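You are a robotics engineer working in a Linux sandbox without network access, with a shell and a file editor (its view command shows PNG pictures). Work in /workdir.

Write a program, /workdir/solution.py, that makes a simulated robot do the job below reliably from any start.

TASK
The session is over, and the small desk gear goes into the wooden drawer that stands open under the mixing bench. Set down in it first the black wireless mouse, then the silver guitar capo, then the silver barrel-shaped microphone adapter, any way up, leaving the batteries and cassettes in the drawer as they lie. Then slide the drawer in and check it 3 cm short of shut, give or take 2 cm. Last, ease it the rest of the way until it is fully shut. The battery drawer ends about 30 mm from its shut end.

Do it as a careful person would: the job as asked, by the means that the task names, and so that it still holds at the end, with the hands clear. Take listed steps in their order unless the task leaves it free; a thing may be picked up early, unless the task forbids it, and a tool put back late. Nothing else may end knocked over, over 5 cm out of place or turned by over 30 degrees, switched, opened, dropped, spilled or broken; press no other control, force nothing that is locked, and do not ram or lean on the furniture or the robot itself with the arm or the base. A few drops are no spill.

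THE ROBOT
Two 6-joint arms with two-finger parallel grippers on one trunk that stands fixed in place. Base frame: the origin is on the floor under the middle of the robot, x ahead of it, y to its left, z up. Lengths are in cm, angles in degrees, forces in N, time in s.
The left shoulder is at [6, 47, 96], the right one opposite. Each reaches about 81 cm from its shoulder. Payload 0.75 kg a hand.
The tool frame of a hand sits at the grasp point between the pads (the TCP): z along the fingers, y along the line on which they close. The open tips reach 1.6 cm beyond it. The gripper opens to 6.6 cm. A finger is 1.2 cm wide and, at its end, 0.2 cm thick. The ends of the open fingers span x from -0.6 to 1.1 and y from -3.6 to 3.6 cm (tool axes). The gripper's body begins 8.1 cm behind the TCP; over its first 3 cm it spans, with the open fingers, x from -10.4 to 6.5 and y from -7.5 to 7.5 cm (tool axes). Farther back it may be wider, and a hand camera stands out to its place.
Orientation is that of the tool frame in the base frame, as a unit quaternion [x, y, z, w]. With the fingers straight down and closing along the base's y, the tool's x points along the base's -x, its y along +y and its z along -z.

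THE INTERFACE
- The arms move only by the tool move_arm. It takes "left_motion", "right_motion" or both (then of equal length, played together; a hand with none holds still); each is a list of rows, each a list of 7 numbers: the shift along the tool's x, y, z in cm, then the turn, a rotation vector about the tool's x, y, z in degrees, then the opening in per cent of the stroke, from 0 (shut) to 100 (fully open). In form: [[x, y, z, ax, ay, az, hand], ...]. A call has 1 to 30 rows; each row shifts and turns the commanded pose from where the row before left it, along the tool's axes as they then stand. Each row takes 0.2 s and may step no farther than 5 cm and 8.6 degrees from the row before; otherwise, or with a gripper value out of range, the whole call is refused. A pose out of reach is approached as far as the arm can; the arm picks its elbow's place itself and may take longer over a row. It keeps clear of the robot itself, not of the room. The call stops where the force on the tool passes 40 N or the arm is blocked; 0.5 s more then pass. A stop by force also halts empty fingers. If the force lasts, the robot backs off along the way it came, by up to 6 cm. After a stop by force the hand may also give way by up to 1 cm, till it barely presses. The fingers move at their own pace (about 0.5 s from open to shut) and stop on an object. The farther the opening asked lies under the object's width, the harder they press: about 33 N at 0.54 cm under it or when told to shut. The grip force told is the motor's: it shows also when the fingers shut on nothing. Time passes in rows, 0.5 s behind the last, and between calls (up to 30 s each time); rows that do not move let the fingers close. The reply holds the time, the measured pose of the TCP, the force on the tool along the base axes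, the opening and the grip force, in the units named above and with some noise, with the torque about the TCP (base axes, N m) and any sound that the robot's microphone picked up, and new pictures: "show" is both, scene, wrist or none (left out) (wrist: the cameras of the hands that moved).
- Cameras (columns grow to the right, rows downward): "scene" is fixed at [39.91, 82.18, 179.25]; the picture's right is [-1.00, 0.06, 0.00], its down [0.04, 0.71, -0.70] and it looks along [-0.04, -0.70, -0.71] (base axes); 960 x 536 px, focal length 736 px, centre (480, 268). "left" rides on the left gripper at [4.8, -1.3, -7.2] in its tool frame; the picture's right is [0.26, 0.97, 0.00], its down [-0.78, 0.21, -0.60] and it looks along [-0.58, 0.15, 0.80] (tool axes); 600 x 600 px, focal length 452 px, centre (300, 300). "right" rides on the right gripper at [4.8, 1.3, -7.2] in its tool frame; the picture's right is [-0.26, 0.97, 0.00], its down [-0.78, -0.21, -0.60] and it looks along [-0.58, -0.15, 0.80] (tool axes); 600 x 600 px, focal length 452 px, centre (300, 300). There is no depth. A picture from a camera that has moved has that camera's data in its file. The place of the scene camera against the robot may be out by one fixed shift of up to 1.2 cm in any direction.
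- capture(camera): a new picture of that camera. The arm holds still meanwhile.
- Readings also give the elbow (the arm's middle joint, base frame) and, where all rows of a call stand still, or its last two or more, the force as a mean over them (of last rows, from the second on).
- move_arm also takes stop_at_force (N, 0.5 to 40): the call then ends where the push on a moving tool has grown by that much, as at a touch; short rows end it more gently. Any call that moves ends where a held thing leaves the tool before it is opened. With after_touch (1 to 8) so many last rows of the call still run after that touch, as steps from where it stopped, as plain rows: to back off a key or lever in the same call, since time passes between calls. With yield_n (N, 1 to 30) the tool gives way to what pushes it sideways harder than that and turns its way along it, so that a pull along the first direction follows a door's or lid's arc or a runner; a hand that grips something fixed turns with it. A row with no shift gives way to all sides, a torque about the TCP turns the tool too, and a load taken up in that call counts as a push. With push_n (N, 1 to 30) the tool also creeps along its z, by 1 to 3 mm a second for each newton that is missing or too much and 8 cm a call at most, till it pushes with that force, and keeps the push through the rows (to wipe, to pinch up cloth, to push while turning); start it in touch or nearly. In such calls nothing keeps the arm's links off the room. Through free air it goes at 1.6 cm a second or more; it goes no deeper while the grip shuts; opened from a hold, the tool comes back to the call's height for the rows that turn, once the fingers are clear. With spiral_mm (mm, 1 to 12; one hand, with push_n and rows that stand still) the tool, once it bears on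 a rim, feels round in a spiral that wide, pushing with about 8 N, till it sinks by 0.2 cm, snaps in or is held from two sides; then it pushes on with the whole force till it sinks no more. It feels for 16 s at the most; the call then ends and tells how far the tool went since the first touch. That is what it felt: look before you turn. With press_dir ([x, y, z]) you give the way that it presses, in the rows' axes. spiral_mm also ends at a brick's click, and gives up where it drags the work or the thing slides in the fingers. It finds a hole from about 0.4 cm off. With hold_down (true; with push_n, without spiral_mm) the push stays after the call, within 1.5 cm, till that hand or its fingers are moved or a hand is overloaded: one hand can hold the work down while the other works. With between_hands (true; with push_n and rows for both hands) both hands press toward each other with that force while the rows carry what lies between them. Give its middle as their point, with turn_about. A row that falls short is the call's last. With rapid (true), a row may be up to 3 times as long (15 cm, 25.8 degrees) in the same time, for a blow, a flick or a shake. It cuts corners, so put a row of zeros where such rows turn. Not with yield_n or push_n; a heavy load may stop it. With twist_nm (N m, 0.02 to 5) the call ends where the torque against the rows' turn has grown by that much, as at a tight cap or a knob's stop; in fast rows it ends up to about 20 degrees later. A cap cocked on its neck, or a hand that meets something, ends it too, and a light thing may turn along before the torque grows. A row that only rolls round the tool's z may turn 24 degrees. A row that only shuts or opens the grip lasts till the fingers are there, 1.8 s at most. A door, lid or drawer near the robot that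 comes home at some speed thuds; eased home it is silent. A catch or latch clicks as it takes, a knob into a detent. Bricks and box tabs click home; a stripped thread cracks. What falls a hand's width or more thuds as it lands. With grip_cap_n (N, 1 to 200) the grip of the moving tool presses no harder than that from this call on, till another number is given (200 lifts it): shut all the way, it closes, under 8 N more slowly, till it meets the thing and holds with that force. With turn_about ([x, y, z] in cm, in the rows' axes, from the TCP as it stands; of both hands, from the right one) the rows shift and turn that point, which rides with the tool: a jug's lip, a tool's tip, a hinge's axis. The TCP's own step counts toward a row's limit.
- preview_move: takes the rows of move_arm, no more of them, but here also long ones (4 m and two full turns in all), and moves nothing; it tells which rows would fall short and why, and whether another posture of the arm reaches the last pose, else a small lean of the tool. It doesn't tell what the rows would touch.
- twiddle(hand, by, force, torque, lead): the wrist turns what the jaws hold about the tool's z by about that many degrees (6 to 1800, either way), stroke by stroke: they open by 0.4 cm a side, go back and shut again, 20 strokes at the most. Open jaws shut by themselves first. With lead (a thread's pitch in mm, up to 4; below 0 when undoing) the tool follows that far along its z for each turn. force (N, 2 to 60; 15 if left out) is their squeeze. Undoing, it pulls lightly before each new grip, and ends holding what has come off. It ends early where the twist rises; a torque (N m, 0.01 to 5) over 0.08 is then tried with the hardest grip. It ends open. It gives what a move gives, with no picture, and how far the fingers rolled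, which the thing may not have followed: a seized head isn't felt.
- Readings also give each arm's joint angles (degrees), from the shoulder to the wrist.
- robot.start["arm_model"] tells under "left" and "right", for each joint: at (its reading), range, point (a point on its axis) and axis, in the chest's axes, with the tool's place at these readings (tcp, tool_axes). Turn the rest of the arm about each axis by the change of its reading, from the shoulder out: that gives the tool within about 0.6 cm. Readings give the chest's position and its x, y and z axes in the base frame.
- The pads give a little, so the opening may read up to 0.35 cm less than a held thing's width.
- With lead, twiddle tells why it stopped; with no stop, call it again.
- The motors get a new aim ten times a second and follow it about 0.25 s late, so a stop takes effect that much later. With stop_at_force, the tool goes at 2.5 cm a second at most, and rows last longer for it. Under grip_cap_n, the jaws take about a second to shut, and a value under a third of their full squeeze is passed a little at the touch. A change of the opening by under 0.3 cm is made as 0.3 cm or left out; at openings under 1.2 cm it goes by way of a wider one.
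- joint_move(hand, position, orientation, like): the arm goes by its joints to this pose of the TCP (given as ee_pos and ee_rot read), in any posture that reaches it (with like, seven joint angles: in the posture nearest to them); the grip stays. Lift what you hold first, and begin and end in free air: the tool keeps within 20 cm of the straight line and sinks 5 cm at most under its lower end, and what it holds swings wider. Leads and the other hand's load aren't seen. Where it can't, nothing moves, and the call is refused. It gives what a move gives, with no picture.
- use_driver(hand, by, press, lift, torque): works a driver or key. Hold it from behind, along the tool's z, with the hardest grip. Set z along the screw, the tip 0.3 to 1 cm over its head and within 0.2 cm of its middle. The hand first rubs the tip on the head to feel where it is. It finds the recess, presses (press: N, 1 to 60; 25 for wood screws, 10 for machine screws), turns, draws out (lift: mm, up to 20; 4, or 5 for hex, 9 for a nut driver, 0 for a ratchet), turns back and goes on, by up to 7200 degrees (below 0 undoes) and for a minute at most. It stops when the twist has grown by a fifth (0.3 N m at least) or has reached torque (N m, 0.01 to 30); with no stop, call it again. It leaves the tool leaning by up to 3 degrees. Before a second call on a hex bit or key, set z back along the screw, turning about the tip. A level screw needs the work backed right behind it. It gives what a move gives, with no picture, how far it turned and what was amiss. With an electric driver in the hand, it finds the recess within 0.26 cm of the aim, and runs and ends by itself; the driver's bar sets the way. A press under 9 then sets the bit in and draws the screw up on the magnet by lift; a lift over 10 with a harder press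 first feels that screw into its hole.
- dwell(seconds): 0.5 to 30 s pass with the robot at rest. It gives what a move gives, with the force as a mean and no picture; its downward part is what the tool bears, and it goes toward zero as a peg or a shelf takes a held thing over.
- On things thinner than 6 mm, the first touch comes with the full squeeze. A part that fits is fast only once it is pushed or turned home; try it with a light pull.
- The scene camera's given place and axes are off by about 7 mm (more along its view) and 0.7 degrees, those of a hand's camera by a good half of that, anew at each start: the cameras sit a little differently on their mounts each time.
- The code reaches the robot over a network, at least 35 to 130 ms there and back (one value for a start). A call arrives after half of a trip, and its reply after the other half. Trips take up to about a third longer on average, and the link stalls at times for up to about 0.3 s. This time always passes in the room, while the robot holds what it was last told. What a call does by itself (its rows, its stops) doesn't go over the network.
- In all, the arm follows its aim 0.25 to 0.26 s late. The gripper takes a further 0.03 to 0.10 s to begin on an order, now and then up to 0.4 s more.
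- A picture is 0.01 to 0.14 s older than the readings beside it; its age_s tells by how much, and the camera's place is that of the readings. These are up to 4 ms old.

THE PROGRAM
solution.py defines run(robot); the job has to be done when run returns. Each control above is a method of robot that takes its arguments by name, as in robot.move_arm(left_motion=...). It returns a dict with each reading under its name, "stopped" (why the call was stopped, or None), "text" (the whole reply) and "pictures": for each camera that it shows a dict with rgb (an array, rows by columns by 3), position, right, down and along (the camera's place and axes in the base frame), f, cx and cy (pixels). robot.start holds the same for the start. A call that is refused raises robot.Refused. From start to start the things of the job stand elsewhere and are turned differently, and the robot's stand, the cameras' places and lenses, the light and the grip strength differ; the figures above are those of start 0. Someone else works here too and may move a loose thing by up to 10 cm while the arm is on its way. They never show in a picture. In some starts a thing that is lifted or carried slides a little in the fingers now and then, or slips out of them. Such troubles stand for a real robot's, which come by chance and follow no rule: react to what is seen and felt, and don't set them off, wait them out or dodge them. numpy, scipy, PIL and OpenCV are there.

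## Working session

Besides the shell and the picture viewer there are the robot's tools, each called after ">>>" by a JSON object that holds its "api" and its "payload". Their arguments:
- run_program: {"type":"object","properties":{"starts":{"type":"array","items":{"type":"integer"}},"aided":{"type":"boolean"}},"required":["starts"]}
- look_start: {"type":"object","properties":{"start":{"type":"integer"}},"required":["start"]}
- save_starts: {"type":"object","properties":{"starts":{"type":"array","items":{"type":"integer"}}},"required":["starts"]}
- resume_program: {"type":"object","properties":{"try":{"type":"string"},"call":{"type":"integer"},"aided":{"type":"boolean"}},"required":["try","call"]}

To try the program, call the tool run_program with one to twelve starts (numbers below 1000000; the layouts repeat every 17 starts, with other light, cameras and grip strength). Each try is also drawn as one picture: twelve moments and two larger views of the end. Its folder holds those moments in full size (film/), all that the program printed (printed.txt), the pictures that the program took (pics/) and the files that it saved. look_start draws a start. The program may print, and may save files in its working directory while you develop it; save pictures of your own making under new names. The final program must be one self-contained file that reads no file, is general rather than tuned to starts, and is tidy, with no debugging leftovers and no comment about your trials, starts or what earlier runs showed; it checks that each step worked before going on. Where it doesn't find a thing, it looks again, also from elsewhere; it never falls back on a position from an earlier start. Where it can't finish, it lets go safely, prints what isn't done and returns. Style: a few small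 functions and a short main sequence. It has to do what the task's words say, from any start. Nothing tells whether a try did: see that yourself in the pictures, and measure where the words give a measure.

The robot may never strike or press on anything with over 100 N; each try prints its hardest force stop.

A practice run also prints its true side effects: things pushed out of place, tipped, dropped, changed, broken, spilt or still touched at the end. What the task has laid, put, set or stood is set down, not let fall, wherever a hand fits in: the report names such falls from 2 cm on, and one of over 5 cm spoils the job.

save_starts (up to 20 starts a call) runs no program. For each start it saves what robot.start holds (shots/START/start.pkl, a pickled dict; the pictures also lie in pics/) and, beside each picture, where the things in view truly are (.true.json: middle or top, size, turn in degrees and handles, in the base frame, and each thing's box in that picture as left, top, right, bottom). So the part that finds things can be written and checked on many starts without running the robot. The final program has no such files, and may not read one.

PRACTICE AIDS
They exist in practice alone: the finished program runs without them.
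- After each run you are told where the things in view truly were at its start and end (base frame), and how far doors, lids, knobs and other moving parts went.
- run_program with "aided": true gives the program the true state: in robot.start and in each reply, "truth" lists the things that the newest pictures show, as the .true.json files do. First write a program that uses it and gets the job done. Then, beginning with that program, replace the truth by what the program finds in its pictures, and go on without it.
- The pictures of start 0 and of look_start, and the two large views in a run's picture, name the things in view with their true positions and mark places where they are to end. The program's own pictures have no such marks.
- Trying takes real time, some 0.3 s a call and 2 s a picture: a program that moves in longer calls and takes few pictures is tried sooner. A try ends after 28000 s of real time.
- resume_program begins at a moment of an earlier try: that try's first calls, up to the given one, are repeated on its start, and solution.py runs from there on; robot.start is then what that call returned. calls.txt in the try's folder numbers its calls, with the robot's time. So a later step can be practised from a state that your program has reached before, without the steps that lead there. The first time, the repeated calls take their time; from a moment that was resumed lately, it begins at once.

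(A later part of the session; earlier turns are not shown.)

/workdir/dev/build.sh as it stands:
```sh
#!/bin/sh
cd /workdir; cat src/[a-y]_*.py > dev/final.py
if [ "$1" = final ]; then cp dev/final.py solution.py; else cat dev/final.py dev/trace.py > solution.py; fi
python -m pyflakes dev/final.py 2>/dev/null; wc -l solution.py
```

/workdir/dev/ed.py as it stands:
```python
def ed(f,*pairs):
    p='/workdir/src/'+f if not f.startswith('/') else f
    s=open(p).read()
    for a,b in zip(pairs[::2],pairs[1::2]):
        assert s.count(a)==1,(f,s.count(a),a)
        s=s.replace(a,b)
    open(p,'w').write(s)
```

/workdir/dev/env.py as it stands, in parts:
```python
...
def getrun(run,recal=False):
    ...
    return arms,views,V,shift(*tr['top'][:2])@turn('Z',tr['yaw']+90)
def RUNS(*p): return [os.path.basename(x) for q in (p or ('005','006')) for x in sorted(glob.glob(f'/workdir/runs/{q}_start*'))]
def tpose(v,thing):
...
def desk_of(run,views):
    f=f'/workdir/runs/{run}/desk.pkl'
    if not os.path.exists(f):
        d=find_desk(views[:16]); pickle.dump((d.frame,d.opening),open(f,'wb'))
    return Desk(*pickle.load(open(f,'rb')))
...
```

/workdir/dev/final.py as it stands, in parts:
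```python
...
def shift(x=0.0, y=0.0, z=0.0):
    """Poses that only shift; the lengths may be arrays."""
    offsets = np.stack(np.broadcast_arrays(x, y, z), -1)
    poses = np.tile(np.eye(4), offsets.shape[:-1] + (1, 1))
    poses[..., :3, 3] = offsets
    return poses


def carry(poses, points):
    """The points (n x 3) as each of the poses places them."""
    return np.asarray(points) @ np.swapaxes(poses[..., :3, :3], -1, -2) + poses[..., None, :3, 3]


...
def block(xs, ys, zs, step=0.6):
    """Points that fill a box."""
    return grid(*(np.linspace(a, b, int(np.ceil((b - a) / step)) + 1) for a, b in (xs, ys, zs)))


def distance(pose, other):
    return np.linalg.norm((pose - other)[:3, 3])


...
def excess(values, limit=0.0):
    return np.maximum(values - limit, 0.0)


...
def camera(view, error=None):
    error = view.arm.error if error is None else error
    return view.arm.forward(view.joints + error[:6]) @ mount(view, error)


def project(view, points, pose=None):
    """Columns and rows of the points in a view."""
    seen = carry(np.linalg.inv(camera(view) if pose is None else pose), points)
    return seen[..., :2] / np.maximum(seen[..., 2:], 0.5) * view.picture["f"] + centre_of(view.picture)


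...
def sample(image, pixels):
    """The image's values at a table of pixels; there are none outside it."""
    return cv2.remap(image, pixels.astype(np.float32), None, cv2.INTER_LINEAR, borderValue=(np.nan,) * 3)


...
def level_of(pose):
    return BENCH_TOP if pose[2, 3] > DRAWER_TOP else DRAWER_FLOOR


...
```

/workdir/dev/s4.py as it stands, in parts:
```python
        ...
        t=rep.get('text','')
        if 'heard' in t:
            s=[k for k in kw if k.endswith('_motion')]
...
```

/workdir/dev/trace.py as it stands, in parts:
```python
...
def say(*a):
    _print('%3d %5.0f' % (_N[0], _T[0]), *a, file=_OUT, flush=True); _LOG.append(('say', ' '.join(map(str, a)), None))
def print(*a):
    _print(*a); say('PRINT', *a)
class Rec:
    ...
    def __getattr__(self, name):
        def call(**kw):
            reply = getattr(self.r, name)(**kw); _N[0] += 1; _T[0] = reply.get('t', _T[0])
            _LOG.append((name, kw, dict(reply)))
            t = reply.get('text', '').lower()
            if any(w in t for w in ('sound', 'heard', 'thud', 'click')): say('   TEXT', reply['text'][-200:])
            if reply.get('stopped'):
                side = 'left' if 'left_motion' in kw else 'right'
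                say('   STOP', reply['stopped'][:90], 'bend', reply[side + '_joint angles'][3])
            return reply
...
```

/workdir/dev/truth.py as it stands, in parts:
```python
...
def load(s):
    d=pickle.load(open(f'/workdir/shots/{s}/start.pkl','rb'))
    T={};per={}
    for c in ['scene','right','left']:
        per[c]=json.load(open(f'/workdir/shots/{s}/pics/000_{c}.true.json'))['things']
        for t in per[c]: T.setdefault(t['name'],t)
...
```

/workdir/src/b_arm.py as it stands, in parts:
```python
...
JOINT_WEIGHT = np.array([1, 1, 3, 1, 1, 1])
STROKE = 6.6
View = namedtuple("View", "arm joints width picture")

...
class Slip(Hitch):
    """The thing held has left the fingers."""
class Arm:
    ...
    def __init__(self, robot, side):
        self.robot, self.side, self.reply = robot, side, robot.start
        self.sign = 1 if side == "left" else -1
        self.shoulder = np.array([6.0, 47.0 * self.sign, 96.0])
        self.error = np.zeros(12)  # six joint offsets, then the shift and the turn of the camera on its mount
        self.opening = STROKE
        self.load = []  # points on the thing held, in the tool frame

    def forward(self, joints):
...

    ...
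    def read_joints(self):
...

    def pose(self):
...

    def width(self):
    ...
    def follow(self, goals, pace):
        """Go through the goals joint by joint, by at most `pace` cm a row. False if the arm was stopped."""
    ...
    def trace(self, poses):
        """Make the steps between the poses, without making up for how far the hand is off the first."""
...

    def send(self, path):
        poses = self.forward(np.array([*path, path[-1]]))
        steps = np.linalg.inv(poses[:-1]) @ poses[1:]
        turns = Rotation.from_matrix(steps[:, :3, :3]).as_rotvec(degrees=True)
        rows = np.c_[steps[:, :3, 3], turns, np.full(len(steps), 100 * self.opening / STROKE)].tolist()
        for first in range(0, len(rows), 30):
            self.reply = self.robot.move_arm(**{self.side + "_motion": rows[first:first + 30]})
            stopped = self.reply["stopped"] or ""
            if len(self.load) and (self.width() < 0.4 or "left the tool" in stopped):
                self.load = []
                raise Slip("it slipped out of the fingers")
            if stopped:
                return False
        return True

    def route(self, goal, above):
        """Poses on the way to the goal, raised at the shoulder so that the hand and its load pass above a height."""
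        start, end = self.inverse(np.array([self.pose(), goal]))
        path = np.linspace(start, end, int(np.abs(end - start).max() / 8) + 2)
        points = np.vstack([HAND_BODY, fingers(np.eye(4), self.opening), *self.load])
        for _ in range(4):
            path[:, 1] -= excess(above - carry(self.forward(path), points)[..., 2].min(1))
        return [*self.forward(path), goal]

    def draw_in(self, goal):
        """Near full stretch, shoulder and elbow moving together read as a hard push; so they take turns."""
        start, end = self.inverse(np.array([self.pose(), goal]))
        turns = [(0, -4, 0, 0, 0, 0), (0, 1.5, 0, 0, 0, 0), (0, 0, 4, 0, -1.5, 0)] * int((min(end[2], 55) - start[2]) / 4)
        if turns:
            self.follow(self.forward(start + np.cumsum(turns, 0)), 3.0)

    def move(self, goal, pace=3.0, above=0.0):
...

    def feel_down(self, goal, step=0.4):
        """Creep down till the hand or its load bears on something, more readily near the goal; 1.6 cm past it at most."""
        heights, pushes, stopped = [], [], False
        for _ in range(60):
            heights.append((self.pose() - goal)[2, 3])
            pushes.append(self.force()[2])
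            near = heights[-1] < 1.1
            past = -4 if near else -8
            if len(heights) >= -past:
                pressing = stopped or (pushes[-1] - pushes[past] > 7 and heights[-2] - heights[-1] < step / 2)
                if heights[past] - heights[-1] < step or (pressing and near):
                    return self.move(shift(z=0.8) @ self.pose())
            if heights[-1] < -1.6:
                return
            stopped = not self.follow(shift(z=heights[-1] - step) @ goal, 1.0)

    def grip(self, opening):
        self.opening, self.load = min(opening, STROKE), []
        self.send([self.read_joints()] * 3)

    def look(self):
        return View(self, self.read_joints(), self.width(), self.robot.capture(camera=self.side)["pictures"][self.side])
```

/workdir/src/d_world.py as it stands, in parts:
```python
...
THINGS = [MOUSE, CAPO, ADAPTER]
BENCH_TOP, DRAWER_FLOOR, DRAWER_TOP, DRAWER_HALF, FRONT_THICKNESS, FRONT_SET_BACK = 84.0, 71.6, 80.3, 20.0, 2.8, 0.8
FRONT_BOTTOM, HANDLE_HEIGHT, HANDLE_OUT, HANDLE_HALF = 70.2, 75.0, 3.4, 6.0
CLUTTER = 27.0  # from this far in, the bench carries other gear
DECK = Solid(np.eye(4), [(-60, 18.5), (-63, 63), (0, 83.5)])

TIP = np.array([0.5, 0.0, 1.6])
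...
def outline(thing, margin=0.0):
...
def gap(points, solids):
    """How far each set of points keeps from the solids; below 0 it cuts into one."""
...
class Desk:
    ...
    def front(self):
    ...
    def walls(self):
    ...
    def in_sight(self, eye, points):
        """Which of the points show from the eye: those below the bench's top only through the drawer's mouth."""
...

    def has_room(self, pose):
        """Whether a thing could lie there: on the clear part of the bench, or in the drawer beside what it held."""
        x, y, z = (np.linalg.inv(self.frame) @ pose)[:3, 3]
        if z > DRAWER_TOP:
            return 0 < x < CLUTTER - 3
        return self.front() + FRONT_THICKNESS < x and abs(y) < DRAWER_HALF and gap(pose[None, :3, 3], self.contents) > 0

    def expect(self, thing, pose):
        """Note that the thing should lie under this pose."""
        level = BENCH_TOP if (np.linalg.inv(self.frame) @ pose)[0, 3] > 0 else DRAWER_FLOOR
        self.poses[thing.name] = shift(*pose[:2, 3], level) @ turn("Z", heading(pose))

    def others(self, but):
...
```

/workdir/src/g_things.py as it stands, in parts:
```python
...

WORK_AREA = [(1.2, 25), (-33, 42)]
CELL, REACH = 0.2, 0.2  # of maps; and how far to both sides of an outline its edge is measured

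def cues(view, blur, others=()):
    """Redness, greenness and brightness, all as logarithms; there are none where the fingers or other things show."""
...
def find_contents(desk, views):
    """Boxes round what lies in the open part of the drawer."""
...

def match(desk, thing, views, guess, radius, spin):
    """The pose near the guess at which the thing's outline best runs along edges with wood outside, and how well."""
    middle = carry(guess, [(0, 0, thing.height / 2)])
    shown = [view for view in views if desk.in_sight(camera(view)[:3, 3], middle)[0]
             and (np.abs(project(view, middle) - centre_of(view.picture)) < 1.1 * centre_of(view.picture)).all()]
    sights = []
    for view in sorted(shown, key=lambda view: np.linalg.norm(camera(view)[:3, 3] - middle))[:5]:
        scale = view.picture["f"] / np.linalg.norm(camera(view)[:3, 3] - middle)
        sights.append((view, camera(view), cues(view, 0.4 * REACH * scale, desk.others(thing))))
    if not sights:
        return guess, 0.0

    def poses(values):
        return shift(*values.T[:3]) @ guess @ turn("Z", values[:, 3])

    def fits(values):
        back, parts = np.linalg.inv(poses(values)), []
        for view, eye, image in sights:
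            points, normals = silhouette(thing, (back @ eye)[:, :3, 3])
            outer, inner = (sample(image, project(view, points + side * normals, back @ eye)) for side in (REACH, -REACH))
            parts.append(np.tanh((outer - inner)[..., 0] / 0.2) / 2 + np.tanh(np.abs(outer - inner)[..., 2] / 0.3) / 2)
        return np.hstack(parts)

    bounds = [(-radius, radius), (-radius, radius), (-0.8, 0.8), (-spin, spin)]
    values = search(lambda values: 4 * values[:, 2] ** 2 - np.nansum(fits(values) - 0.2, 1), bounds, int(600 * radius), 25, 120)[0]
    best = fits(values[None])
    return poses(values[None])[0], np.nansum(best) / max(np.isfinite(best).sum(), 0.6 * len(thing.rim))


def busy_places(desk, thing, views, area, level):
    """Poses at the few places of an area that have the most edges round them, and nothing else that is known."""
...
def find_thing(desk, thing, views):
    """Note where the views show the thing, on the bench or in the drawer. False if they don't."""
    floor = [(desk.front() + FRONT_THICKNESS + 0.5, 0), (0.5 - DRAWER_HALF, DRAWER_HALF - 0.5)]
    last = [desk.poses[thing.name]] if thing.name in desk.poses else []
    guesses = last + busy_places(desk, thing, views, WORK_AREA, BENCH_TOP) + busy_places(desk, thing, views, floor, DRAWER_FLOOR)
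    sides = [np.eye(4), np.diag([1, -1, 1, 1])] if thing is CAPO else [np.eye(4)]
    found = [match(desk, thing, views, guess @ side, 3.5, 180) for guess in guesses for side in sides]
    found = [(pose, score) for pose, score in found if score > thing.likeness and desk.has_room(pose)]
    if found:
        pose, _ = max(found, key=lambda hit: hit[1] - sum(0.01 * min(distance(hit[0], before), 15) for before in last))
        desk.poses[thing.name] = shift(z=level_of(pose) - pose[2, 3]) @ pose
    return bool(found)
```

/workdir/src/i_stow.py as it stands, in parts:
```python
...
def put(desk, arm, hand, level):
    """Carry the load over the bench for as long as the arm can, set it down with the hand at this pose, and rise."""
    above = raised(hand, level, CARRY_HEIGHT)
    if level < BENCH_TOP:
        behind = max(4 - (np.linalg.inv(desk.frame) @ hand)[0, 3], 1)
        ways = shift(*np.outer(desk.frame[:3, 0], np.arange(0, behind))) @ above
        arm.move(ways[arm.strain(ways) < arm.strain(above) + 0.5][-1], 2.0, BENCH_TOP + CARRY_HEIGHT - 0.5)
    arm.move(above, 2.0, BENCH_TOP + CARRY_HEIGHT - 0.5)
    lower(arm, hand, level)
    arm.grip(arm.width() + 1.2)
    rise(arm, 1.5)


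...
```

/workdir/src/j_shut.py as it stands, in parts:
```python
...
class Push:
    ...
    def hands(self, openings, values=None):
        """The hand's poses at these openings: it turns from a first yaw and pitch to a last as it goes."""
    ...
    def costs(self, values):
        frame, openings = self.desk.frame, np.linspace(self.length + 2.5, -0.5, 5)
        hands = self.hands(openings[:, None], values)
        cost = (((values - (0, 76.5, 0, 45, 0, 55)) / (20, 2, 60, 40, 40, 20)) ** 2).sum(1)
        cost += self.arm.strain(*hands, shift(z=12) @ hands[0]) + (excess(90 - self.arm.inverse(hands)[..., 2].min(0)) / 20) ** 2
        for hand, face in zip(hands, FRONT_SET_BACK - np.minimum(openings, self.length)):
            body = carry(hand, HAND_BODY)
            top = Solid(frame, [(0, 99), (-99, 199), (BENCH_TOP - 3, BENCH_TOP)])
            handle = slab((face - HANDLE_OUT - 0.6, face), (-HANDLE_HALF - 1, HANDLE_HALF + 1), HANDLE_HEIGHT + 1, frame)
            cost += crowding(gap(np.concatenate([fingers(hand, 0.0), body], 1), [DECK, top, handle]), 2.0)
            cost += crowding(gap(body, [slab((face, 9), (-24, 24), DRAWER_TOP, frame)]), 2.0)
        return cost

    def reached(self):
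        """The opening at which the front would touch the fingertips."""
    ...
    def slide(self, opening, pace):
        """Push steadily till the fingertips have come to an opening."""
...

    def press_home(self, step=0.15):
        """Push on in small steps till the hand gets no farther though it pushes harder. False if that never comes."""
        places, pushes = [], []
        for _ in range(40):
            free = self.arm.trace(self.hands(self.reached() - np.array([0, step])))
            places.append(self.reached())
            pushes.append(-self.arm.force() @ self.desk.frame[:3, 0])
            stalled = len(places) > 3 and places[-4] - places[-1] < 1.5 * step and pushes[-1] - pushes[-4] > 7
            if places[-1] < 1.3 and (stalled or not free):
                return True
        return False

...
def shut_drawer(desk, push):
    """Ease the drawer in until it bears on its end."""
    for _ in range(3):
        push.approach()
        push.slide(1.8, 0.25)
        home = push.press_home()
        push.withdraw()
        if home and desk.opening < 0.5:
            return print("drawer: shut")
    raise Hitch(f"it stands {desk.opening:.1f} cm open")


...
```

View /workdir/dev/m1.png

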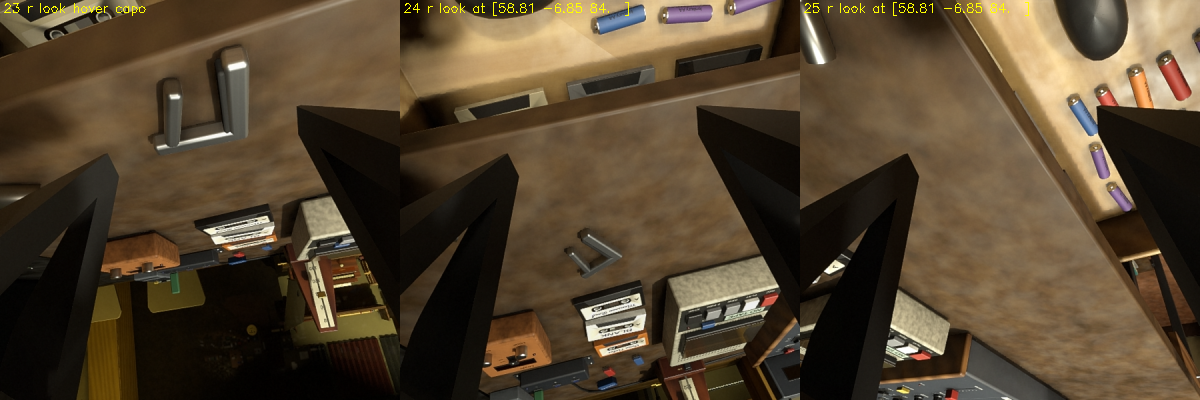

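```bash
cd /workdir && cat > /tmp/e2.py <<'EOF'
import sys,re; sys.path.insert(0,'/workdir/dev')
from ed import ed
s=open('/workdir/src/b_arm.py').read()
a=s.index('    def send(self'); b=s.index('    def route(')
s=s[:a]+'''    def nudge(self, offset):
        """Shift the fingertips a little with the wrist's joints at rest, for these move by jerks."""
        joints = self.read_joints()
        tips = carry(self.forward(joints + self.error[:6] + np.eye(4, 6, -1)), [TIP])[:, 0]
        return self.send(np.linspace(joints, joints + np.linalg.solve((tips[1:] - tips[0]).T, offset) @ np.eye(3, 6), 3))

    def send(self, path, **options):
        """Play a path of joint angles; where the shoulder reverses, an added row takes up its slack."""
        told, slack = [path[0]], np.zeros(6)
        for before, after in zip(path, path[1:]):
            if (after[1] - before[1]) * self.shoulder_way < -0.05:
                self.shoulder_way *= -1
                slack[1] += self.shoulder_way * SHOULDER_SLACK
                told.append(before + slack)
            told.append(after + slack)
        poses = self.forward(np.array(told + told[-1:]))
        steps = np.linalg.inv(poses[:-1]) @ poses[1:]
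        turns = Rotation.from_matrix(steps[:, :3, :3]).as_rotvec(degrees=True)
        rows = np.c_[steps[:, :3, 3], turns, np.full(len(steps), 100 * self.opening / STROKE)].tolist()
        for first in range(0, len(rows), 30):
            self.reply = self.robot.move_arm(**{self.side + "_motion": rows[first:first + 30]}, **options)
            stopped = self.reply["stopped"] or ""
            if stopped:
                self.shoulder_way = 1
            if self.load and (self.width() < 0.4 or "left the tool" in stopped):
                self.load = []
                raise Slip("it slipped out of the fingers")
            if stopped:
                return False
        return True

'''+s[b:]
a=s.index('    def feel_down('); b=s.index('    def look(')
s=s[:a]+'''    def feel_down(self, goal, step=0.4):
        """Creep down till the hand or its load comes to rest, then take the weight off; 1.6 cm past the goal at most."""
        heights = [(self.pose() - goal)[2, 3]]
        while heights[-1] > -1.6 and len(heights) < 60:
            self.follow(shift(z=heights[-1] - step) @ goal, 1.0)
            heights.append((self.pose() - goal)[2, 3])
            patience = 4 if heights[-1] < 1.1 else 8
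            if len(heights) > patience and heights[-1 - patience] - heights[-1] < step:
                self.move(shift(z=0.4) @ self.pose())
                break

    def grip(self, opening):
        """Move the fingers, gently at first so that they flick nothing away."""
        self.opening, self.load = min(opening, STROKE), []
        for force in (7, 200):
            self.send([self.read_joints()] * 2, grip_cap_n=force)

'''+s[b:]
open('/workdir/src/b_arm.py','w').write(s)
ed('b_arm.py','STROKE = 6.6\n','SHOULDER_SLACK = 1.8  # friction holds the shoulder till its command has turned back this far\nSTROKE = 6.6\n',
'        self.opening = STROKE\n','        self.shoulder_way = 1  # 1 if it last lowered the arm, -1 if it raised it\n        self.opening = STROKE\n',
'(0, -4, 0, 0, 0, 0), (0, 1.5, 0, 0, 0, 0)','(0, -2.6, 0, 0, 0, 0), (0, 0.1, 0, 0, 0, 0)')
ed('j_shut.py','''step=0.15):''','''step=0.1):''',
'''        for _ in range(40):
            free = self.arm.trace(self.hands(self.reached() - np.array([0, step])))
''','''        for _ in range(50):
            free = self.arm.nudge(step * self.desk.frame[:3, 0])
''',
'''len(places) > 3 and places[-4] - places[-1] < 1.5 * step and pushes[-1] - pushes[-4] > 7''','''len(places) > 4 and places[-5] - places[-1] < 1.5 * step and pushes[-1] - pushes[-5] > 6''',
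'excess(90 - self','excess(110 - self','push.slide(1.8, 0.25)','push.slide(1.5, 0.2)')
ed('d_world.py',
'''    def has_room(self, pose):
        """Whether a thing could lie there: on the clear part of the bench, or in the drawer beside what it held."""
        x, y, z = (np.linalg.inv(self.frame) @ pose)[:3, 3]
        if z > DRAWER_TOP:
            return 0 < x < CLUTTER - 3
        return self.front() + FRONT_THICKNESS < x and abs(y) < DRAWER_HALF and gap(pose[None, :3, 3], self.contents) > 0
''','''    def place(self, pose):
        return (np.linalg.inv(self.frame) @ pose)[:3, 3]

    def has_room(self, thing, pose):
        """Whether the thing could lie there: on the clear part of the bench, or in the drawer beside what it held."""
        if level_of(pose) == BENCH_TOP:
            return all(low < value < high for value, (low, high) in zip(self.place(pose), WORK_AREA))
        return gap(carry(pose, outline(thing)), self.walls() + self.contents) > -0.6
''',
'(np.linalg.inv(self.frame) @ pose)[0, 3] > 0','self.place(pose)[0] > 0',
'CLUTTER = 27.0  # from this far in, the bench carries other gear\n','WORK_AREA = [(1.2, 24.5), (-32, 42)]\nCLUTTER = 27.0  # from this far in, the bench carries other gear\n')
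ed('i_stow.py','(np.linalg.inv(desk.frame) @ hand)[0, 3]','desk.place(hand)[0]')
ed('g_things.py','WORK_AREA = [(1.2, 25), (-33, 42)]\n','',
'0.6 * len(thing.rim))','0.6 * best.size)',
'desk.has_room(pose)','desk.has_room(thing, pose)',
'''    floor = [(desk.front() + FRONT_THICKNESS + 0.5, 0), (0.5 - DRAWER_HALF, DRAWER_HALF - 0.5)]
    last''','''    last''',
''' + busy_places(desk, thing, views, floor, DRAWER_FLOOR)
''','''
    if last and desk.place(last[0])[0] < 8:
        floor = [(desk.front() + FRONT_THICKNESS + 0.5, 0), (0.5 - DRAWER_HALF, DRAWER_HALF - 0.5)]
        guesses += busy_places(desk, thing, views, floor, DRAWER_FLOOR)
''')
ed('/workdir/dev/trace.py',"say('   TEXT', reply['text'][-200:])","say('   HEARD', t[t.index('heard'):][:20].split(chr(10))[0])","any(w in t for w in ('sound', 'heard', 'thud', 'click'))","'heard' in t",
"reply['stopped'][:90]","reply['stopped'][:20], reply['stopped'][30:85]")
EOF
python /tmp/e2.py && dev/build.sh && cat > dev/s8.py <<'EOF'
# replay every find_thing of logged runs with the present code
import sys; sys.path.insert(0,'dev')
from env import *
for name in RUNS(*sys.argv[1:]):
    arms,views,V,fr = getrun(name); desk=desk_of(name,views); desk.contents=find_contents(desk,views[:16])
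    L=pickle.load(open(f'runs/{name}/log.pkl','rb')); n=0; out=[]; tag=''; prev={}
    for e in L[1:]:
        if e[0]=='capture': n+=1
        if e[0]=='found':
            th=[t for t in THINGS if t.name==e[1]][0]; k=2 if V[n-1]['tag'].startswith('look at') else 16
            desk.poses=dict(prev); was=e[2].get(th.name)
            if k==2 and was is not None and was[2,3]<80: desk.poses[th.name]=shift(0.5,0.5)@was
            M=[]; m0=match
            def spy(*a): r=m0(*a); M.append(r); return r
            find_thing.__globals__['match']=spy; ok=find_thing(desk,th,views[n-k:n]); find_thing.__globals__['match']=m0
            t=max([s for p,s in M if distance(p,was)<1.8] or [0]); f=max([s for p,s in M if distance(p,was)>=3 and desk.has_room(th,p)] or [0])
            out.append('%s%s%.2f/%.2f%s'%(th.name[0],'_' if was[2,3]<80 else ' ',t,f,'' if ok and distance(desk.poses[th.name],was)<1 else '!')); prev=e[2]
    print(name[-2:],' '.join(out),flush=True)
EOF
export OMP_NUM_THREADS=1; sed -i 's/{q}_start\*/{q}*/' dev/env.py; (python dev/s8.py 011_start2 011_start31 > dev/o1.txt 2>&1 &  python dev/s8.py 011_start30 011_start33 011_start4 > dev/o2.txt 2>&1; wait); cat dev/o1.txt dev/o2.txt
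```

```text
1101 solution.py
27 m 0.66/0.42 c 0.69/0.35 a 0.61/0.00 m 0.72/0.00 m_0.80/0.42 c 0.77/0.22 c 0.76/0.19 c_0.79/0.00 a 0.62/0.34 a_0.55/0.00
28 m 0.74/0.38 c 0.71/0.46 a 0.68/0.00 m 0.65/0.26 m_0.72/0.00 c 0.83/0.29 c_0.78/0.10 a 0.73/0.30 a_0.51/0.39
31 m 0.43/0.41! c 0.67/0.34 a 0.62/0.00 m 0.83/0.00 m_0.71/0.00 c 0.75/0.11 c_0.84/0.00 a 0.64/0.00 a_0.64/0.00
30 m 0.80/0.44 c 0.69/0.32 a 0.42/0.00! m 0.83/0.00 m_0.79/0.43 c 0.75/0.45 c 0.55/0.38 c 0.71/0.00 c_0.74/0.37 a 0.64/0.30 a_0.51/0.00
33 m 0.80/0.39 c 0.71/0.15 a 0.23/0.00! m 0.77/0.00 m_0.63/0.19 c 0.92/0.35 c 0.86/0.40 c 0.92/0.29 c_0.81/0.00 a 0.61/0.25 a_0.65/0.00
40 m 0.26/0.42! c 0.70/0.34 a 0.57/0.00 m 0.81/0.19 m 0.74/0.27 m 0.78/0.23 m_0.69/0.00 c 0.78/0.12 c 0.75/0.11 c 0.73/0.13 c 0.77/0.00 c 0.73/0.00 c_0.85/0.00 a 0.65/0.31 a_0.58/0.00
```

```bash
cd /workdir && cat > /tmp/e3.py <<'EOF'
import sys; sys.path.insert(0,'/workdir/dev')
from ed import ed
s=open('/workdir/src/g_things.py').read()
a=s.index('def match('); b=s.index('    if not sights:')
s=s[:a]+'''def sights_of(desk, thing, views, pose):
    """The nearest few views in which nothing hides the thing's place, each with its camera and its cues."""
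    middle, sights = carry(pose, [(0, 0, thing.height / 2)]), []
    for view in sorted(views, key=lambda view: distance(camera(view), pose)):
        eye = camera(view)
        if len(sights) < 4 and desk.in_sight(eye[:3, 3], middle)[0]:
            image = cues(view, 0.4 * REACH * view.picture["f"] / distance(eye, pose), desk.others(thing))
            if np.isfinite(sample(image, project(view, middle + block((-1, 1), (-1, 1), (0, 0))[None]))).mean() > 0.5:
                sights.append((view, eye, image))
    return sights


def match(desk, thing, views, guess, radius, spin):
    """The pose near the guess at which the thing's outline best runs along edges with wood outside, and how well."""
    sights = sights_of(desk, thing, views, guess)
'''+s[b:]
open('/workdir/src/g_things.py','w').write(s)
EOF
python /tmp/e3.py; export OMP_NUM_THREADS=1; time (python dev/s8.py 011_start2 011_start31 > dev/o1.txt 2>&1 &  python dev/s8.py 011_start30 011_start33 011_start4 > dev/o2.txt 2>&1; wait); cat dev/o1.txt dev/o2.txt
```

```text
27 m 0.80/0.40 c 0.68/0.37 a 0.61/0.00 m 0.72/0.00 m_0.80/0.43 c 0.77/0.37 c 0.76/0.35 c_0.79/0.00 a 0.62/0.30 a_0.55/0.00
28 m 0.76/0.37 c 0.69/0.45 a 0.71/0.00 m 0.65/0.31 m_0.72/0.00 c 0.83/0.28 c_0.78/0.10 a 0.73/0.41 a_0.51/0.39
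31 m 0.75/0.40 c 0.67/0.33 a 0.62/0.00 m 0.83/0.00 m_0.71/0.00 c 0.75/0.19 c_0.85/0.00 a 0.64/0.00 a_0.64/0.00
30 m 0.82/0.46 c 0.69/0.38 a 0.58/0.00 m 0.83/0.00 m_0.78/0.43 c 0.75/0.45 c 0.66/0.38 c 0.71/0.00 c_0.74/0.34 a 0.66/0.37 a_0.51/0.00
33 m 0.80/0.40 c 0.74/0.38 a 0.58/0.00 m 0.77/0.00 m_0.64/0.26 c 0.92/0.35 c 0.86/0.40 c 0.92/0.29 c_0.82/0.00 a 0.61/0.30 a_0.65/0.00
40 m 0.76/0.45 c 0.66/0.33 a 0.61/0.00 m 0.81/0.19 m 0.76/0.27 m 0.78/0.24 m_0.66/0.00 c 0.78/0.18 c 0.75/0.22 c 0.72/0.19 c 0.77/0.00 c 0.73/0.00 c_0.85/0.00 a 0.65/0.00 a_0.58/0.00
real	0m37.280s
user	1m6.840s
sys	0m0.672s
```

```bash
cd /workdir && dev/build.sh && cat > dev/o.sh <<'EOF'
#!/bin/sh
# compact view of a run's trace
for p in "$@"; do for d in /workdir/runs/$p*; do echo "== $(basename $d)"; grep -v "look \|contents\|push \|pairs\| slide\| desk\| find \|hover match\| seen\|PRINT drawer\| end" $d/out.txt | sed 's/ w [0-9. ]*->.*//; s/  */ /g; s/transfer //' | cut -d' ' -f1- | cut -c1-${W:-110}; done; done
EOF
```

```text
1107 solution.py
```

>>> {"api": "run_program", "payload": {"starts": [17,21,24,29,32,18]}}

```text
start 17: the program ran to its end; ended at 525 s after 242 calls; force stops 1, the hardest at 40 N; side effects: none; picture: runs/012_start17/film.png
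truly, at the start (base frame, cm): wireless mouse middle [60.1, 19.6, 85.5], turned 148.0 degrees; battery drawer tray top [49.8, -8.0, 71.6], turned -90.0 degrees; guitar capo middle [64.0, -11.7, 84.6], turned 72.0 degrees; microphone barrel adapter middle [66.6, -20.2, 84.9], turned -169.0 degrees; battery drawer middle [44.0, -8.0, 73.6], slid to 22.0 (shut 0.0, open 30.0); rechargeable cell middle [34.5, -6.2, 72.3], turned -81.0 degrees; rechargeable cell middle [37.9, -5.7, 72.3], turned -81.0 degrees; rechargeable cell middle [41.0, -6.0, 72.3], turned -93.0 degrees; rechargeable cell middle [44.2, -5.7, 72.3], turned -83.0 degrees; rechargeable cell middle [47.2, -6.2, 72.3], turned -85.0 degrees; cassette middle [55.9, -20.1, 72.1], turned -88.0 degrees; rechargeable cell middle [37.9, 1.2, 72.3], turned -81.0 degrees; rechargeable cell middle [34.7, 1.3, 72.3], turned -90.0 degrees; rechargeable cell middle [41.5, 1.3, 72.3], turned -94.0 degrees; rechargeable cell middle [44.4, 1.2, 72.3], turned -99.0 degrees; cassette middle [55.7, -7.6, 72.1], turned -90.0 degrees
truly, at the end (base frame, cm): wireless mouse middle [65.3, -14.5, 73.1], turned 180.0 degrees; guitar capo middle [59.2, -19.3, 72.2], turned 171.0 degrees; microphone barrel adapter middle [67.2, -24.7, 72.5], turned 174.0 degrees; battery drawer middle [66.0, -8.0, 73.6], slid to -0.0 (shut 0.0, open 30.0); arranger keyboard pitch bend lever middle [39.0, -55.0, 74.1], turned to -0.0 degrees (shut 0.0, open 42.0); arranger keyboard octave two c key middle [38.7, -61.2, 74.3], turned to -0.0 degrees (shut 0.0, open 3.0); arranger keyboard octave two c sharp key middle [41.7, -62.5, 75.2], turned to -0.0 degrees (shut 0.0, open 3.0); arranger keyboard octave two d key middle [38.1, -63.6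, 74.3], turned to -0.0 degrees (shut 0.0, open 3.0); arranger keyboard octave two d sharp key middle [41.7, -64.7, 75.2], turned to -0.0 degrees (shut 0.0, open 3.0); arranger keyboard octave two e key middle [38.7, -66.0, 74.3], turned to -0.0 degrees (shut 0.0, open 3.0); keyboard volume knob middle [53.0, -51.0, 77.4], turned to 135.0 degrees (shut 0.0, open 270.0); arranger keyboard octave two f key middle [38.7, -67.9, 74.3], turned to -0.0 degrees (shut 0.0, open 3.0); arranger keyboard record button middle [53.0, -57.5, 76.9], slid to -0.0 (shut 0.0, open 0.3); arranger keyboard octave two f sharp key middle [41.7, -69.2, 75.2], turned to -0.0 degrees (shut 0.0, open 3.0); arranger keyboard octave two g key middle [38.1, -70.3, 74.3], turned to -0.0 degrees (shut 0.0, open 3.0); arranger keyboard playback button middle [53.0, -62.3, 76.9], slid to -0.0 (shut 0.0, open 0.3)
truly, parts that move: battery drawer slides from 0 (shut) to 300 (open) mm: 220 at the start, -0 to 220 on the way, -0 at the end; arranger keyboard pitch bend lever turns from 0 (shut) to 42 (open) degrees: -0 at the start, -0 to -0 on the way, -0 at the end; arranger keyboard octave two c key turns from 0 (shut) to 3 (open) degrees: -0 at the start, -0 to -0 on the way, -0 at the end; arranger keyboard octave two c sharp key turns from 0 (shut) to 3 (open) degrees: -0 at the start, -0 to -0 on the way, -0 at the end; arranger keyboard octave two d key turns from 0 (shut) to 3 (open) degrees: -0 at the start, -0 to -0 on the way, -0 at the end; arranger keyboard octave two d sharp key turns from 0 (shut) to 3 (open) degrees: -0 at the start, -0 to -0 on the way, -0 at the end; arranger keyboard octave two e key turns from 0 (shut) to 3 (open) degrees: -0 at the start, -0 to -0 on the way, -0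 at the end; arranger keyboard octave two f key turns from 0 (shut) to 3 (open) degrees: -0 at the start, -0 to -0 on the way, -0 at the end
drawer: halted 2.4 cm short of shut
drawer: shut

start 21: the program ran to its end; ended at 590 s after 277 calls; force stops 1, the hardest at 40 N; side effects: none; picture: runs/012_start21/film.png
truly, at the start (base frame, cm): wireless mouse middle [62.3, 7.5, 85.5], turned 76.0 degrees; battery drawer tray top [49.8, -18.0, 71.6], turned -90.0 degrees; guitar capo middle [63.7, -18.0, 84.6], turned 125.0 degrees; microphone barrel adapter middle [59.3, -35.9, 84.9], turned -52.0 degrees; battery drawer middle [44.0, -18.0, 73.6], slid to 22.0 (shut 0.0, open 30.0); adapter drawer middle [66.1, 72.0, 73.6], slid to 0.0 (shut 0.0, open 30.0); rechargeable cell middle [34.5, -16.2, 72.3], turned -81.0 degrees; rechargeable cell middle [37.8, -15.7, 72.3], turned -81.0 degrees; rechargeable cell middle [41.0, -16.0, 72.3], turned -93.0 degrees; rechargeable cell middle [78.5, 72.5, 84.7], turned -98.0 degrees; rechargeable cell middle [44.2, -15.7, 72.3], turned -83.0 degrees; rechargeable cell middle [47.2, -16.2, 72.3], turned -85.0 degrees; cassette middle [55.9, -30.1, 72.1], turned -88.0 degrees
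truly, at the end (base frame, cm): wireless mouse middle [66.4, -26.9, 73.1], turned 35.0 degrees; battery drawer middle [66.0, -18.0, 73.6], slid to -0.0 (shut 0.0, open 30.0); arranger keyboard pitch bend lever middle [39.0, -65.0, 74.1], turned to -0.0 degrees (shut 0.0, open 42.0); keyboard volume knob middle [53.0, -61.0, 77.4], turned to 135.0 degrees (shut 0.0, open 270.0); arranger keyboard octave two c key middle [38.7, -71.2, 74.3], turned to -0.0 degrees (shut 0.0, open 3.0); arranger keyboard octave two c sharp key middle [41.7, -72.5, 75.2], turned to -0.0 degrees (shut 0.0, open 3.0); arranger keyboard octave two d key middle [38.1, -73.6, 74.3], turned to -0.0 degrees (shut 0.0, open 3.0); arranger keyboard record button middle [53.0, -67.5, 76.9], slid to -0.0 (shut 0.0, open 0.3); arranger keyboard octave two d sharp key middle [41.7, -74.7, 75.2], turned to -0.0 degrees (shut 0.0, open 3.0); arranger keyboard octave two e key middle [38.7, -76.0, 74.3], turned to -0.0 degrees (shut 0.0, open 3.0); arranger keyboard octave two f key middle [38.7, -77.9, 74.3], turned to -0.0 degrees (shut 0.0, open 3.0); arranger keyboard power button middle [60.0, -61.0, 76.9], slid to -0.0 (shut 0.0, open 0.3); arranger keyboard octave two f sharp key middle [41.7, -79.2, 75.2], turned to -0.0 degrees (shut 0.0, open 3.0)
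truly, parts that move: battery drawer slides from 0 (shut) to 300 (open) mm: 220 at the start, -0 to 220 on the way, -0 at the end; adapter drawer slides from 0 (shut) to 300 (open) mm: 0 at the start, 0 to 0 on the way, 0 at the end; arranger keyboard pitch bend lever turns from 0 (shut) to 42 (open) degrees: -0 at the start, -0 to -0 on the way, -0 at the end; arranger keyboard octave two c key turns from 0 (shut) to 3 (open) degrees: -0 at the start, -0 to -0 on the way, -0 at the end; arranger keyboard octave two c sharp key turns from 0 (shut) to 3 (open) degrees: -0 at the start, -0 to -0 on the way, -0 at the end; arranger keyboard octave two d key turns from 0 (shut) to 3 (open) degrees: -0 at the start, -0 to -0 on the way, -0 at the end; arranger keyboard octave two d sharp key turns from 0 (shut) to 3 (open) degrees: -0 at the start, -0 to -0 on the way, -0 at the end; arranger keyboard octave two e key turns from 0 (shut) to 3 (open) degrees: -0 at the start, -0 to -0 on the way, -0 at the end
drawer: halted 3.0 cm short of shut
drawer: shut

start 24: the program ran to its end; ended at 748 s after 342 calls; force stops 2, the hardest at 45 N; side effects: none; picture: runs/012_start24/film.png
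truly, at the start (base frame, cm): wireless mouse middle [65.3, 13.3, 85.5], turned -124.0 degrees; battery drawer tray top [59.8, -8.0, 71.6], turned -90.0 degrees; guitar capo middle [66.8, -9.7, 84.6], turned 71.0 degrees; microphone barrel adapter middle [65.3, -19.7, 84.9], turned 169.0 degrees; battery drawer middle [54.0, -8.0, 73.6], slid to 22.0 (shut 0.0, open 30.0)
truly, at the end (base frame, cm): battery drawer middle [76.0, -8.0, 73.6], slid to -0.0 (shut 0.0, open 30.0); arranger keyboard pitch bend lever middle [49.0, -55.0, 74.1], turned to -0.0 degrees (shut 0.0, open 42.0); arranger keyboard octave two c key middle [48.7, -61.2, 74.3], turned to -0.0 degrees (shut 0.0, open 3.0); arranger keyboard octave two d key middle [48.1, -63.6, 74.3], turned to -0.0 degrees (shut 0.0, open 3.0); arranger keyboard octave two c sharp key middle [51.7, -62.5, 75.2], turned to -0.0 degrees (shut 0.0, open 3.0); arranger keyboard octave two e key middle [48.7, -66.0, 74.3], turned to -0.0 degrees (shut 0.0, open 3.0); arranger keyboard octave two d sharp key middle [51.7, -64.7, 75.2], turned to -0.0 degrees (shut 0.0, open 3.0); arranger keyboard octave two f key middle [48.7, -67.9, 74.3], turned to -0.0 degrees (shut 0.0, open 3.0); arranger keyboard octave two g key middle [48.1, -70.3, 74.3], turned to -0.0 degrees (shut 0.0, open 3.0); arranger keyboard octave two f sharp key middle [51.7, -69.2, 75.2], turned to -0.0 degrees (shut 0.0, open 3.0); arranger keyboard octave two a key middle [48.1, -72.5, 74.3], turned to -0.0 degrees (shut 0.0, open 3.0)
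truly, parts that move: battery drawer slides from 0 (shut) to 300 (open) mm: 220 at the start, -0 to 220 on the way, -0 at the end; arranger keyboard pitch bend lever turns from 0 (shut) to 42 (open) degrees: -0 at the start, -0 to -0 on the way, -0 at the end; arranger keyboard octave two c key turns from 0 (shut) to 3 (open) degrees: -0 at the start, -0 to -0 on the way, -0 at the end; arranger keyboard octave two d key turns from 0 (shut) to 3 (open) degrees: -0 at the start, -0 to -0 on the way, -0 at the end; arranger keyboard octave two c sharp key turns from 0 (shut) to 3 (open) degrees: -0 at the start, -0 to -0 on the way, -0 at the end; arranger keyboard octave two e key turns from 0 (shut) to 3 (open) degrees: -0 at the start, -0 to -0 on the way, -0 at the end; arranger keyboard octave two d sharp key turns from 0 (shut) to 3 (open) degrees: -0 at the start, -0 to -0 on the way, -0 at the end; arranger keyboard octave two f key turns from 0 (shut) to 3 (open) degrees: -0 at the start, -0 to -0 on the way, -0 at the end
mouse: it no longer seems to lie there
drawer: halted 3.0 cm short of shut
drawer: shut

start 29: the program ran to its end; ended at 840 s after 396 calls; force stops 0; side effects: none; picture: runs/012_start29/film.png
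truly, at the start (base frame, cm): wireless mouse middle [62.3, 9.1, 85.5], turned 157.0 degrees; battery drawer tray top [54.8, -13.0, 71.6], turned -90.0 degrees; guitar capo middle [68.3, -16.9, 84.6], turned 99.0 degrees; microphone barrel adapter middle [70.5, -27.0, 84.9], turned 133.0 degrees; battery drawer middle [49.0, -13.0, 73.6], slid to 22.0 (shut 0.0, open 30.0); rechargeable cell middle [39.5, -11.2, 72.3], turned -81.0 degrees; rechargeable cell middle [42.9, -10.7, 72.3], turned -81.0 degrees; rechargeable cell middle [46.0, -11.0, 72.3], turned -93.0 degrees; rechargeable cell middle [49.2, -10.7, 72.3], turned -83.0 degrees; rechargeable cell middle [39.7, -3.7, 72.3], turned -90.0 degrees; adapter drawer middle [71.1, 77.0, 73.6], slid to 0.0 (shut 0.0, open 30.0); rechargeable cell middle [42.9, -3.8, 72.3], turned -81.0 degrees; rechargeable cell middle [52.2, -11.2, 72.3], turned -85.0 degrees
truly, at the end (base frame, cm): battery drawer middle [71.0, -13.0, 73.6], slid to -0.0 (shut 0.0, open 30.0); arranger keyboard pitch bend lever middle [44.0, -60.0, 74.1], turned to -0.0 degrees (shut 0.0, open 42.0); arranger keyboard octave two c key middle [43.7, -66.2, 74.3], turned to -0.0 degrees (shut 0.0, open 3.0); arranger keyboard octave two d key middle [43.1, -68.6, 74.3], turned to -0.0 degrees (shut 0.0, open 3.0); arranger keyboard octave two c sharp key middle [46.7, -67.5, 75.2], turned to -0.0 degrees (shut 0.0, open 3.0); arranger keyboard octave two d sharp key middle [46.7, -69.7, 75.2], turned to -0.0 degrees (shut 0.0, open 3.0); arranger keyboard octave two e key middle [43.7, -71.0, 74.3], turned to -0.0 degrees (shut 0.0, open 3.0); keyboard volume knob middle [58.0, -56.0, 77.4], turned to 135.0 degrees (shut 0.0, open 270.0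); arranger keyboard octave two f key middle [43.7, -72.9, 74.3], turned to -0.0 degrees (shut 0.0, open 3.0); arranger keyboard record button middle [58.0, -62.5, 76.9], slid to -0.0 (shut 0.0, open 0.3); arranger keyboard octave two g key middle [43.1, -75.3, 74.3], turned to -0.0 degrees (shut 0.0, open 3.0); arranger keyboard octave two f sharp key middle [46.7, -74.2, 75.2], turned to -0.0 degrees (shut 0.0, open 3.0)
truly, parts that move: battery drawer slides from 0 (shut) to 300 (open) mm: 220 at the start, -0 to 220 on the way, -0 at the end; adapter drawer slides from 0 (shut) to 300 (open) mm: 0 at the start, 0 to 0 on the way, 0 at the end; arranger keyboard pitch bend lever turns from 0 (shut) to 42 (open) degrees: -0 at the start, -0 to -0 on the way, -0 at the end; keyboard volume knob turns from 0 (shut) to 270 (open) degrees: 135 at the start, 135 to 135 on the way, 135 at the end; tape channel fader slides from 0 (shut) to 60 (open) mm: 0 at the start, 0 to 0 on the way, 0 at the end; phono channel fader slides from 0 (shut) to 60 (open) mm: 0 at the start, 0 to 0 on the way, 0 at the end; drums channel fader slides from 0 (shut) to 60 (open) mm: 0 at the start, 0 to 0 on the way, 0 at the end; tone channel fader slides from 0 (shut) to 60 (open) mm: 0 at the start, 0 to 0 on the way, 0 at the end
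mouse: it no longer seems to lie there
drawer: halted 3.0 cm short of shut
drawer: shut

start 32: the program ran to its end; ended at 774 s after 362 calls; force stops 0; side effects: none; picture: runs/012_start32/film.png
truly, at the start (base frame, cm): wireless mouse middle [61.4, 12.2, 85.5], turned -139.0 degrees; battery drawer tray top [54.8, -13.0, 71.6], turned -90.0 degrees; guitar capo middle [61.0, -13.4, 84.6], turned 102.0 degrees; microphone barrel adapter middle [74.0, -18.5, 84.9], turned 125.0 degrees; battery drawer middle [49.0, -13.0, 73.6], slid to 22.0 (shut 0.0, open 30.0); rechargeable cell middle [39.5, -11.2, 72.3], turned -81.0 degrees; rechargeable cell middle [42.9, -10.7, 72.3], turned -81.0 degrees; rechargeable cell middle [46.0, -11.0, 72.3], turned -93.0 degrees; rechargeable cell middle [39.7, -3.7, 72.3], turned -90.0 degrees; rechargeable cell middle [42.9, -3.8, 72.3], turned -81.0 degrees; rechargeable cell middle [49.2, -10.7, 72.3], turned -83.0 degrees
truly, at the end (base frame, cm): battery drawer middle [71.0, -13.0, 73.6], slid to -0.0 (shut 0.0, open 30.0); arranger keyboard pitch bend lever middle [44.0, -60.0, 74.1], turned to -0.0 degrees (shut 0.0, open 42.0); arranger keyboard octave two c key middle [43.7, -66.2, 74.3], turned to -0.0 degrees (shut 0.0, open 3.0); arranger keyboard octave two d key middle [43.1, -68.6, 74.3], turned to -0.0 degrees (shut 0.0, open 3.0); arranger keyboard octave two c sharp key middle [46.7, -67.5, 75.2], turned to -0.0 degrees (shut 0.0, open 3.0); keyboard volume knob middle [58.0, -56.0, 77.4], turned to 135.0 degrees (shut 0.0, open 270.0); arranger keyboard octave two d sharp key middle [46.7, -69.7, 75.2], turned to -0.0 degrees (shut 0.0, open 3.0); arranger keyboard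 octave two e key middle [43.7, -71.0, 74.3], turned to -0.0 degrees (shut 0.0, open 3.0); arranger keyboard octave two f key middle [43.7, -72.9, 74.3], turned to -0.0 degrees (shut 0.0, open 3.0); arranger keyboard record button middle [58.0, -62.5, 76.9], slid to -0.0 (shut 0.0, open 0.3); arranger keyboard octave two f sharp key middle [46.7, -74.2, 75.2], turned to -0.0 degrees (shut 0.0, open 3.0); arranger keyboard octave two g key middle [43.1, -75.3, 74.3], turned to -0.0 degrees (shut 0.0, open 3.0); arranger keyboard playback button middle [58.0, -67.3, 76.9], slid to -0.0 (shut 0.0, open 0.3)
truly, parts that move: battery drawer slides from 0 (shut) to 300 (open) mm: 220 at the start, -0 to 220 on the way, -0 at the end; arranger keyboard pitch bend lever turns from 0 (shut) to 42 (open) degrees: -0 at the start, -0 to -0 on the way, -0 at the end; arranger keyboard octave two c key turns from 0 (shut) to 3 (open) degrees: -0 at the start, -0 to -0 on the way, -0 at the end; arranger keyboard octave two c sharp key turns from 0 (shut) to 3 (open) degrees: -0 at the start, -0 to -0 on the way, -0 at the end; arranger keyboard octave two d key turns from 0 (shut) to 3 (open) degrees: -0 at the start, -0 to -0 on the way, -0 at the end; arranger keyboard octave two d sharp key turns from 0 (shut) to 3 (open) degrees: -0 at the start, -0 to -0 on the way, -0 at the end; arranger keyboard octave two e key turns from 0 (shut) to 3 (open) degrees: -0 at the start, -0 to -0 on the way, -0 at the end; arranger keyboard record button slides from 0 (shut) to 3 (open) mm: -0 at the start, -0 to -0 on the way, -0 at the end
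mouse: it slipped out of the fingers
drawer: halted 3.0 cm short of shut
drawer: shut

start 18: the program ran to its end; ended at 601 s after 312 calls; force stops 11, the hardest at 40 N; side effects: none; picture: runs/012_start18/film.png
truly, at the start (base frame, cm): wireless mouse middle [74.9, 28.6, 85.5], turned 114.0 degrees; battery drawer tray top [54.8, 7.0, 71.6], turned -90.0 degrees; guitar capo middle [59.7, 8.2, 84.6], turned 177.0 degrees; microphone barrel adapter middle [61.1, -15.1, 84.9], turned 52.0 degrees; battery drawer middle [49.0, 7.0, 73.6], slid to 22.0 (shut 0.0, open 30.0); rechargeable cell middle [39.5, 8.8, 72.3], turned -81.0 degrees; rechargeable cell middle [42.9, 9.3, 72.3], turned -81.0 degrees; rechargeable cell middle [46.0, 9.0, 72.3], turned -93.0 degrees; rechargeable cell middle [39.7, 16.3, 72.3], turned -90.0 degrees; rechargeable cell middle [49.2, 9.3, 72.3], turned -83.0 degrees; rechargeable cell middle [42.9, 16.2, 72.3], turned -81.0 degrees; rechargeable cell middle [52.2, 8.8, 72.3], turned -85.0 degrees; rechargeable cell middle [46.5, 16.3, 72.3], turned -94.0 degrees
truly, at the end (base frame, cm): battery drawer middle [71.0, 7.0, 73.6], slid to -0.0 (shut 0.0, open 30.0); arranger keyboard octave two d key middle [43.1, -48.6, 74.3], turned to -0.0 degrees (shut 0.0, open 3.0); arranger keyboard octave two e key middle [43.7, -51.0, 74.3], turned to -0.0 degrees (shut 0.0, open 3.0); arranger keyboard octave two g key middle [43.1, -55.3, 74.3], turned to -0.0 degrees (shut 0.0, open 3.0); arranger keyboard octave two f key middle [43.7, -52.9, 74.3], turned to -0.0 degrees (shut 0.0, open 3.0); arranger keyboard octave two c key middle [43.7, -46.2, 74.3], turned to -0.0 degrees (shut 0.0, open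 3.0); arranger keyboard octave two a key middle [43.1, -57.5, 74.3], turned to -0.0 degrees (shut 0.0, open 3.0); arranger keyboard octave two d sharp key middle [46.7, -49.7, 75.2], turned to -0.0 degrees (shut 0.0, open 3.0); arranger keyboard octave two c sharp key middle [46.7, -47.5, 75.2], turned to -0.0 degrees (shut 0.0, open 3.0); arranger keyboard octave two f sharp key middle [46.7, -54.2, 75.2], turned to -0.0 degrees (shut 0.0, open 3.0); arranger keyboard octave two g sharp key middle [46.7, -56.4, 75.2], turned to -0.0 degrees (shut 0.0, open 3.0); arranger keyboard octave two b key middle [43.7, -59.9, 74.3], turned to -0.0 degrees (shut 0.0, open 3.0); arranger keyboard octave two a sharp key middle [46.7, -58.7, 75.2], turned to -0.0 degrees (shut 0.0, open 3.0); arranger keyboard octave three c key middle [43.7, -61.9, 74.3], turned to -0.0 degrees (shut 0.0, open 3.0); arranger keyboard pitch bend lever middle [44.0, -40.0, 74.1], turned to -0.0 degrees (shut 0.0, open 42.0); arranger keyboard octave three d key middle [43.1, -64.2, 74.3], turned to -0.0 degrees (shut 0.0, open 3.0)
truly, parts that move: battery drawer slides from 0 (shut) to 300 (open) mm: 220 at the start, -0 to 220 on the way, -0 at the end; arranger keyboard octave two c key turns from 0 (shut) to 3 (open) degrees: -0 at the start, -0 to -0 on the way, -0 at the end; arranger keyboard octave two d key turns from 0 (shut) to 3 (open) degrees: -0 at the start, -0 to -0 on the way, -0 at the end; arranger keyboard octave two c sharp key turns from 0 (shut) to 3 (open) degrees: -0 at the start, -0 to -0 on the way, -0 at the end; arranger keyboard pitch bend lever turns from 0 (shut) to 42 (open) degrees: -0 at the start, -0 to -0 on the way, -0 at the end; arranger keyboard octave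 two d sharp key turns from 0 (shut) to 3 (open) degrees: -0 at the start, -0 to -0 on the way, -0 at the end; arranger keyboard octave two e key turns from 0 (shut) to 3 (open) degrees: -0 at the start, -0 to -0 on the way, -0 at the end; arranger keyboard octave two f key turns from 0 (shut) to 3 (open) degrees: -0 at the start, -0 to -0 on the way, -0 at the end
mouse: the left arm is held up
drawer: halted 2.8 cm short of shut
drawer: shut
```

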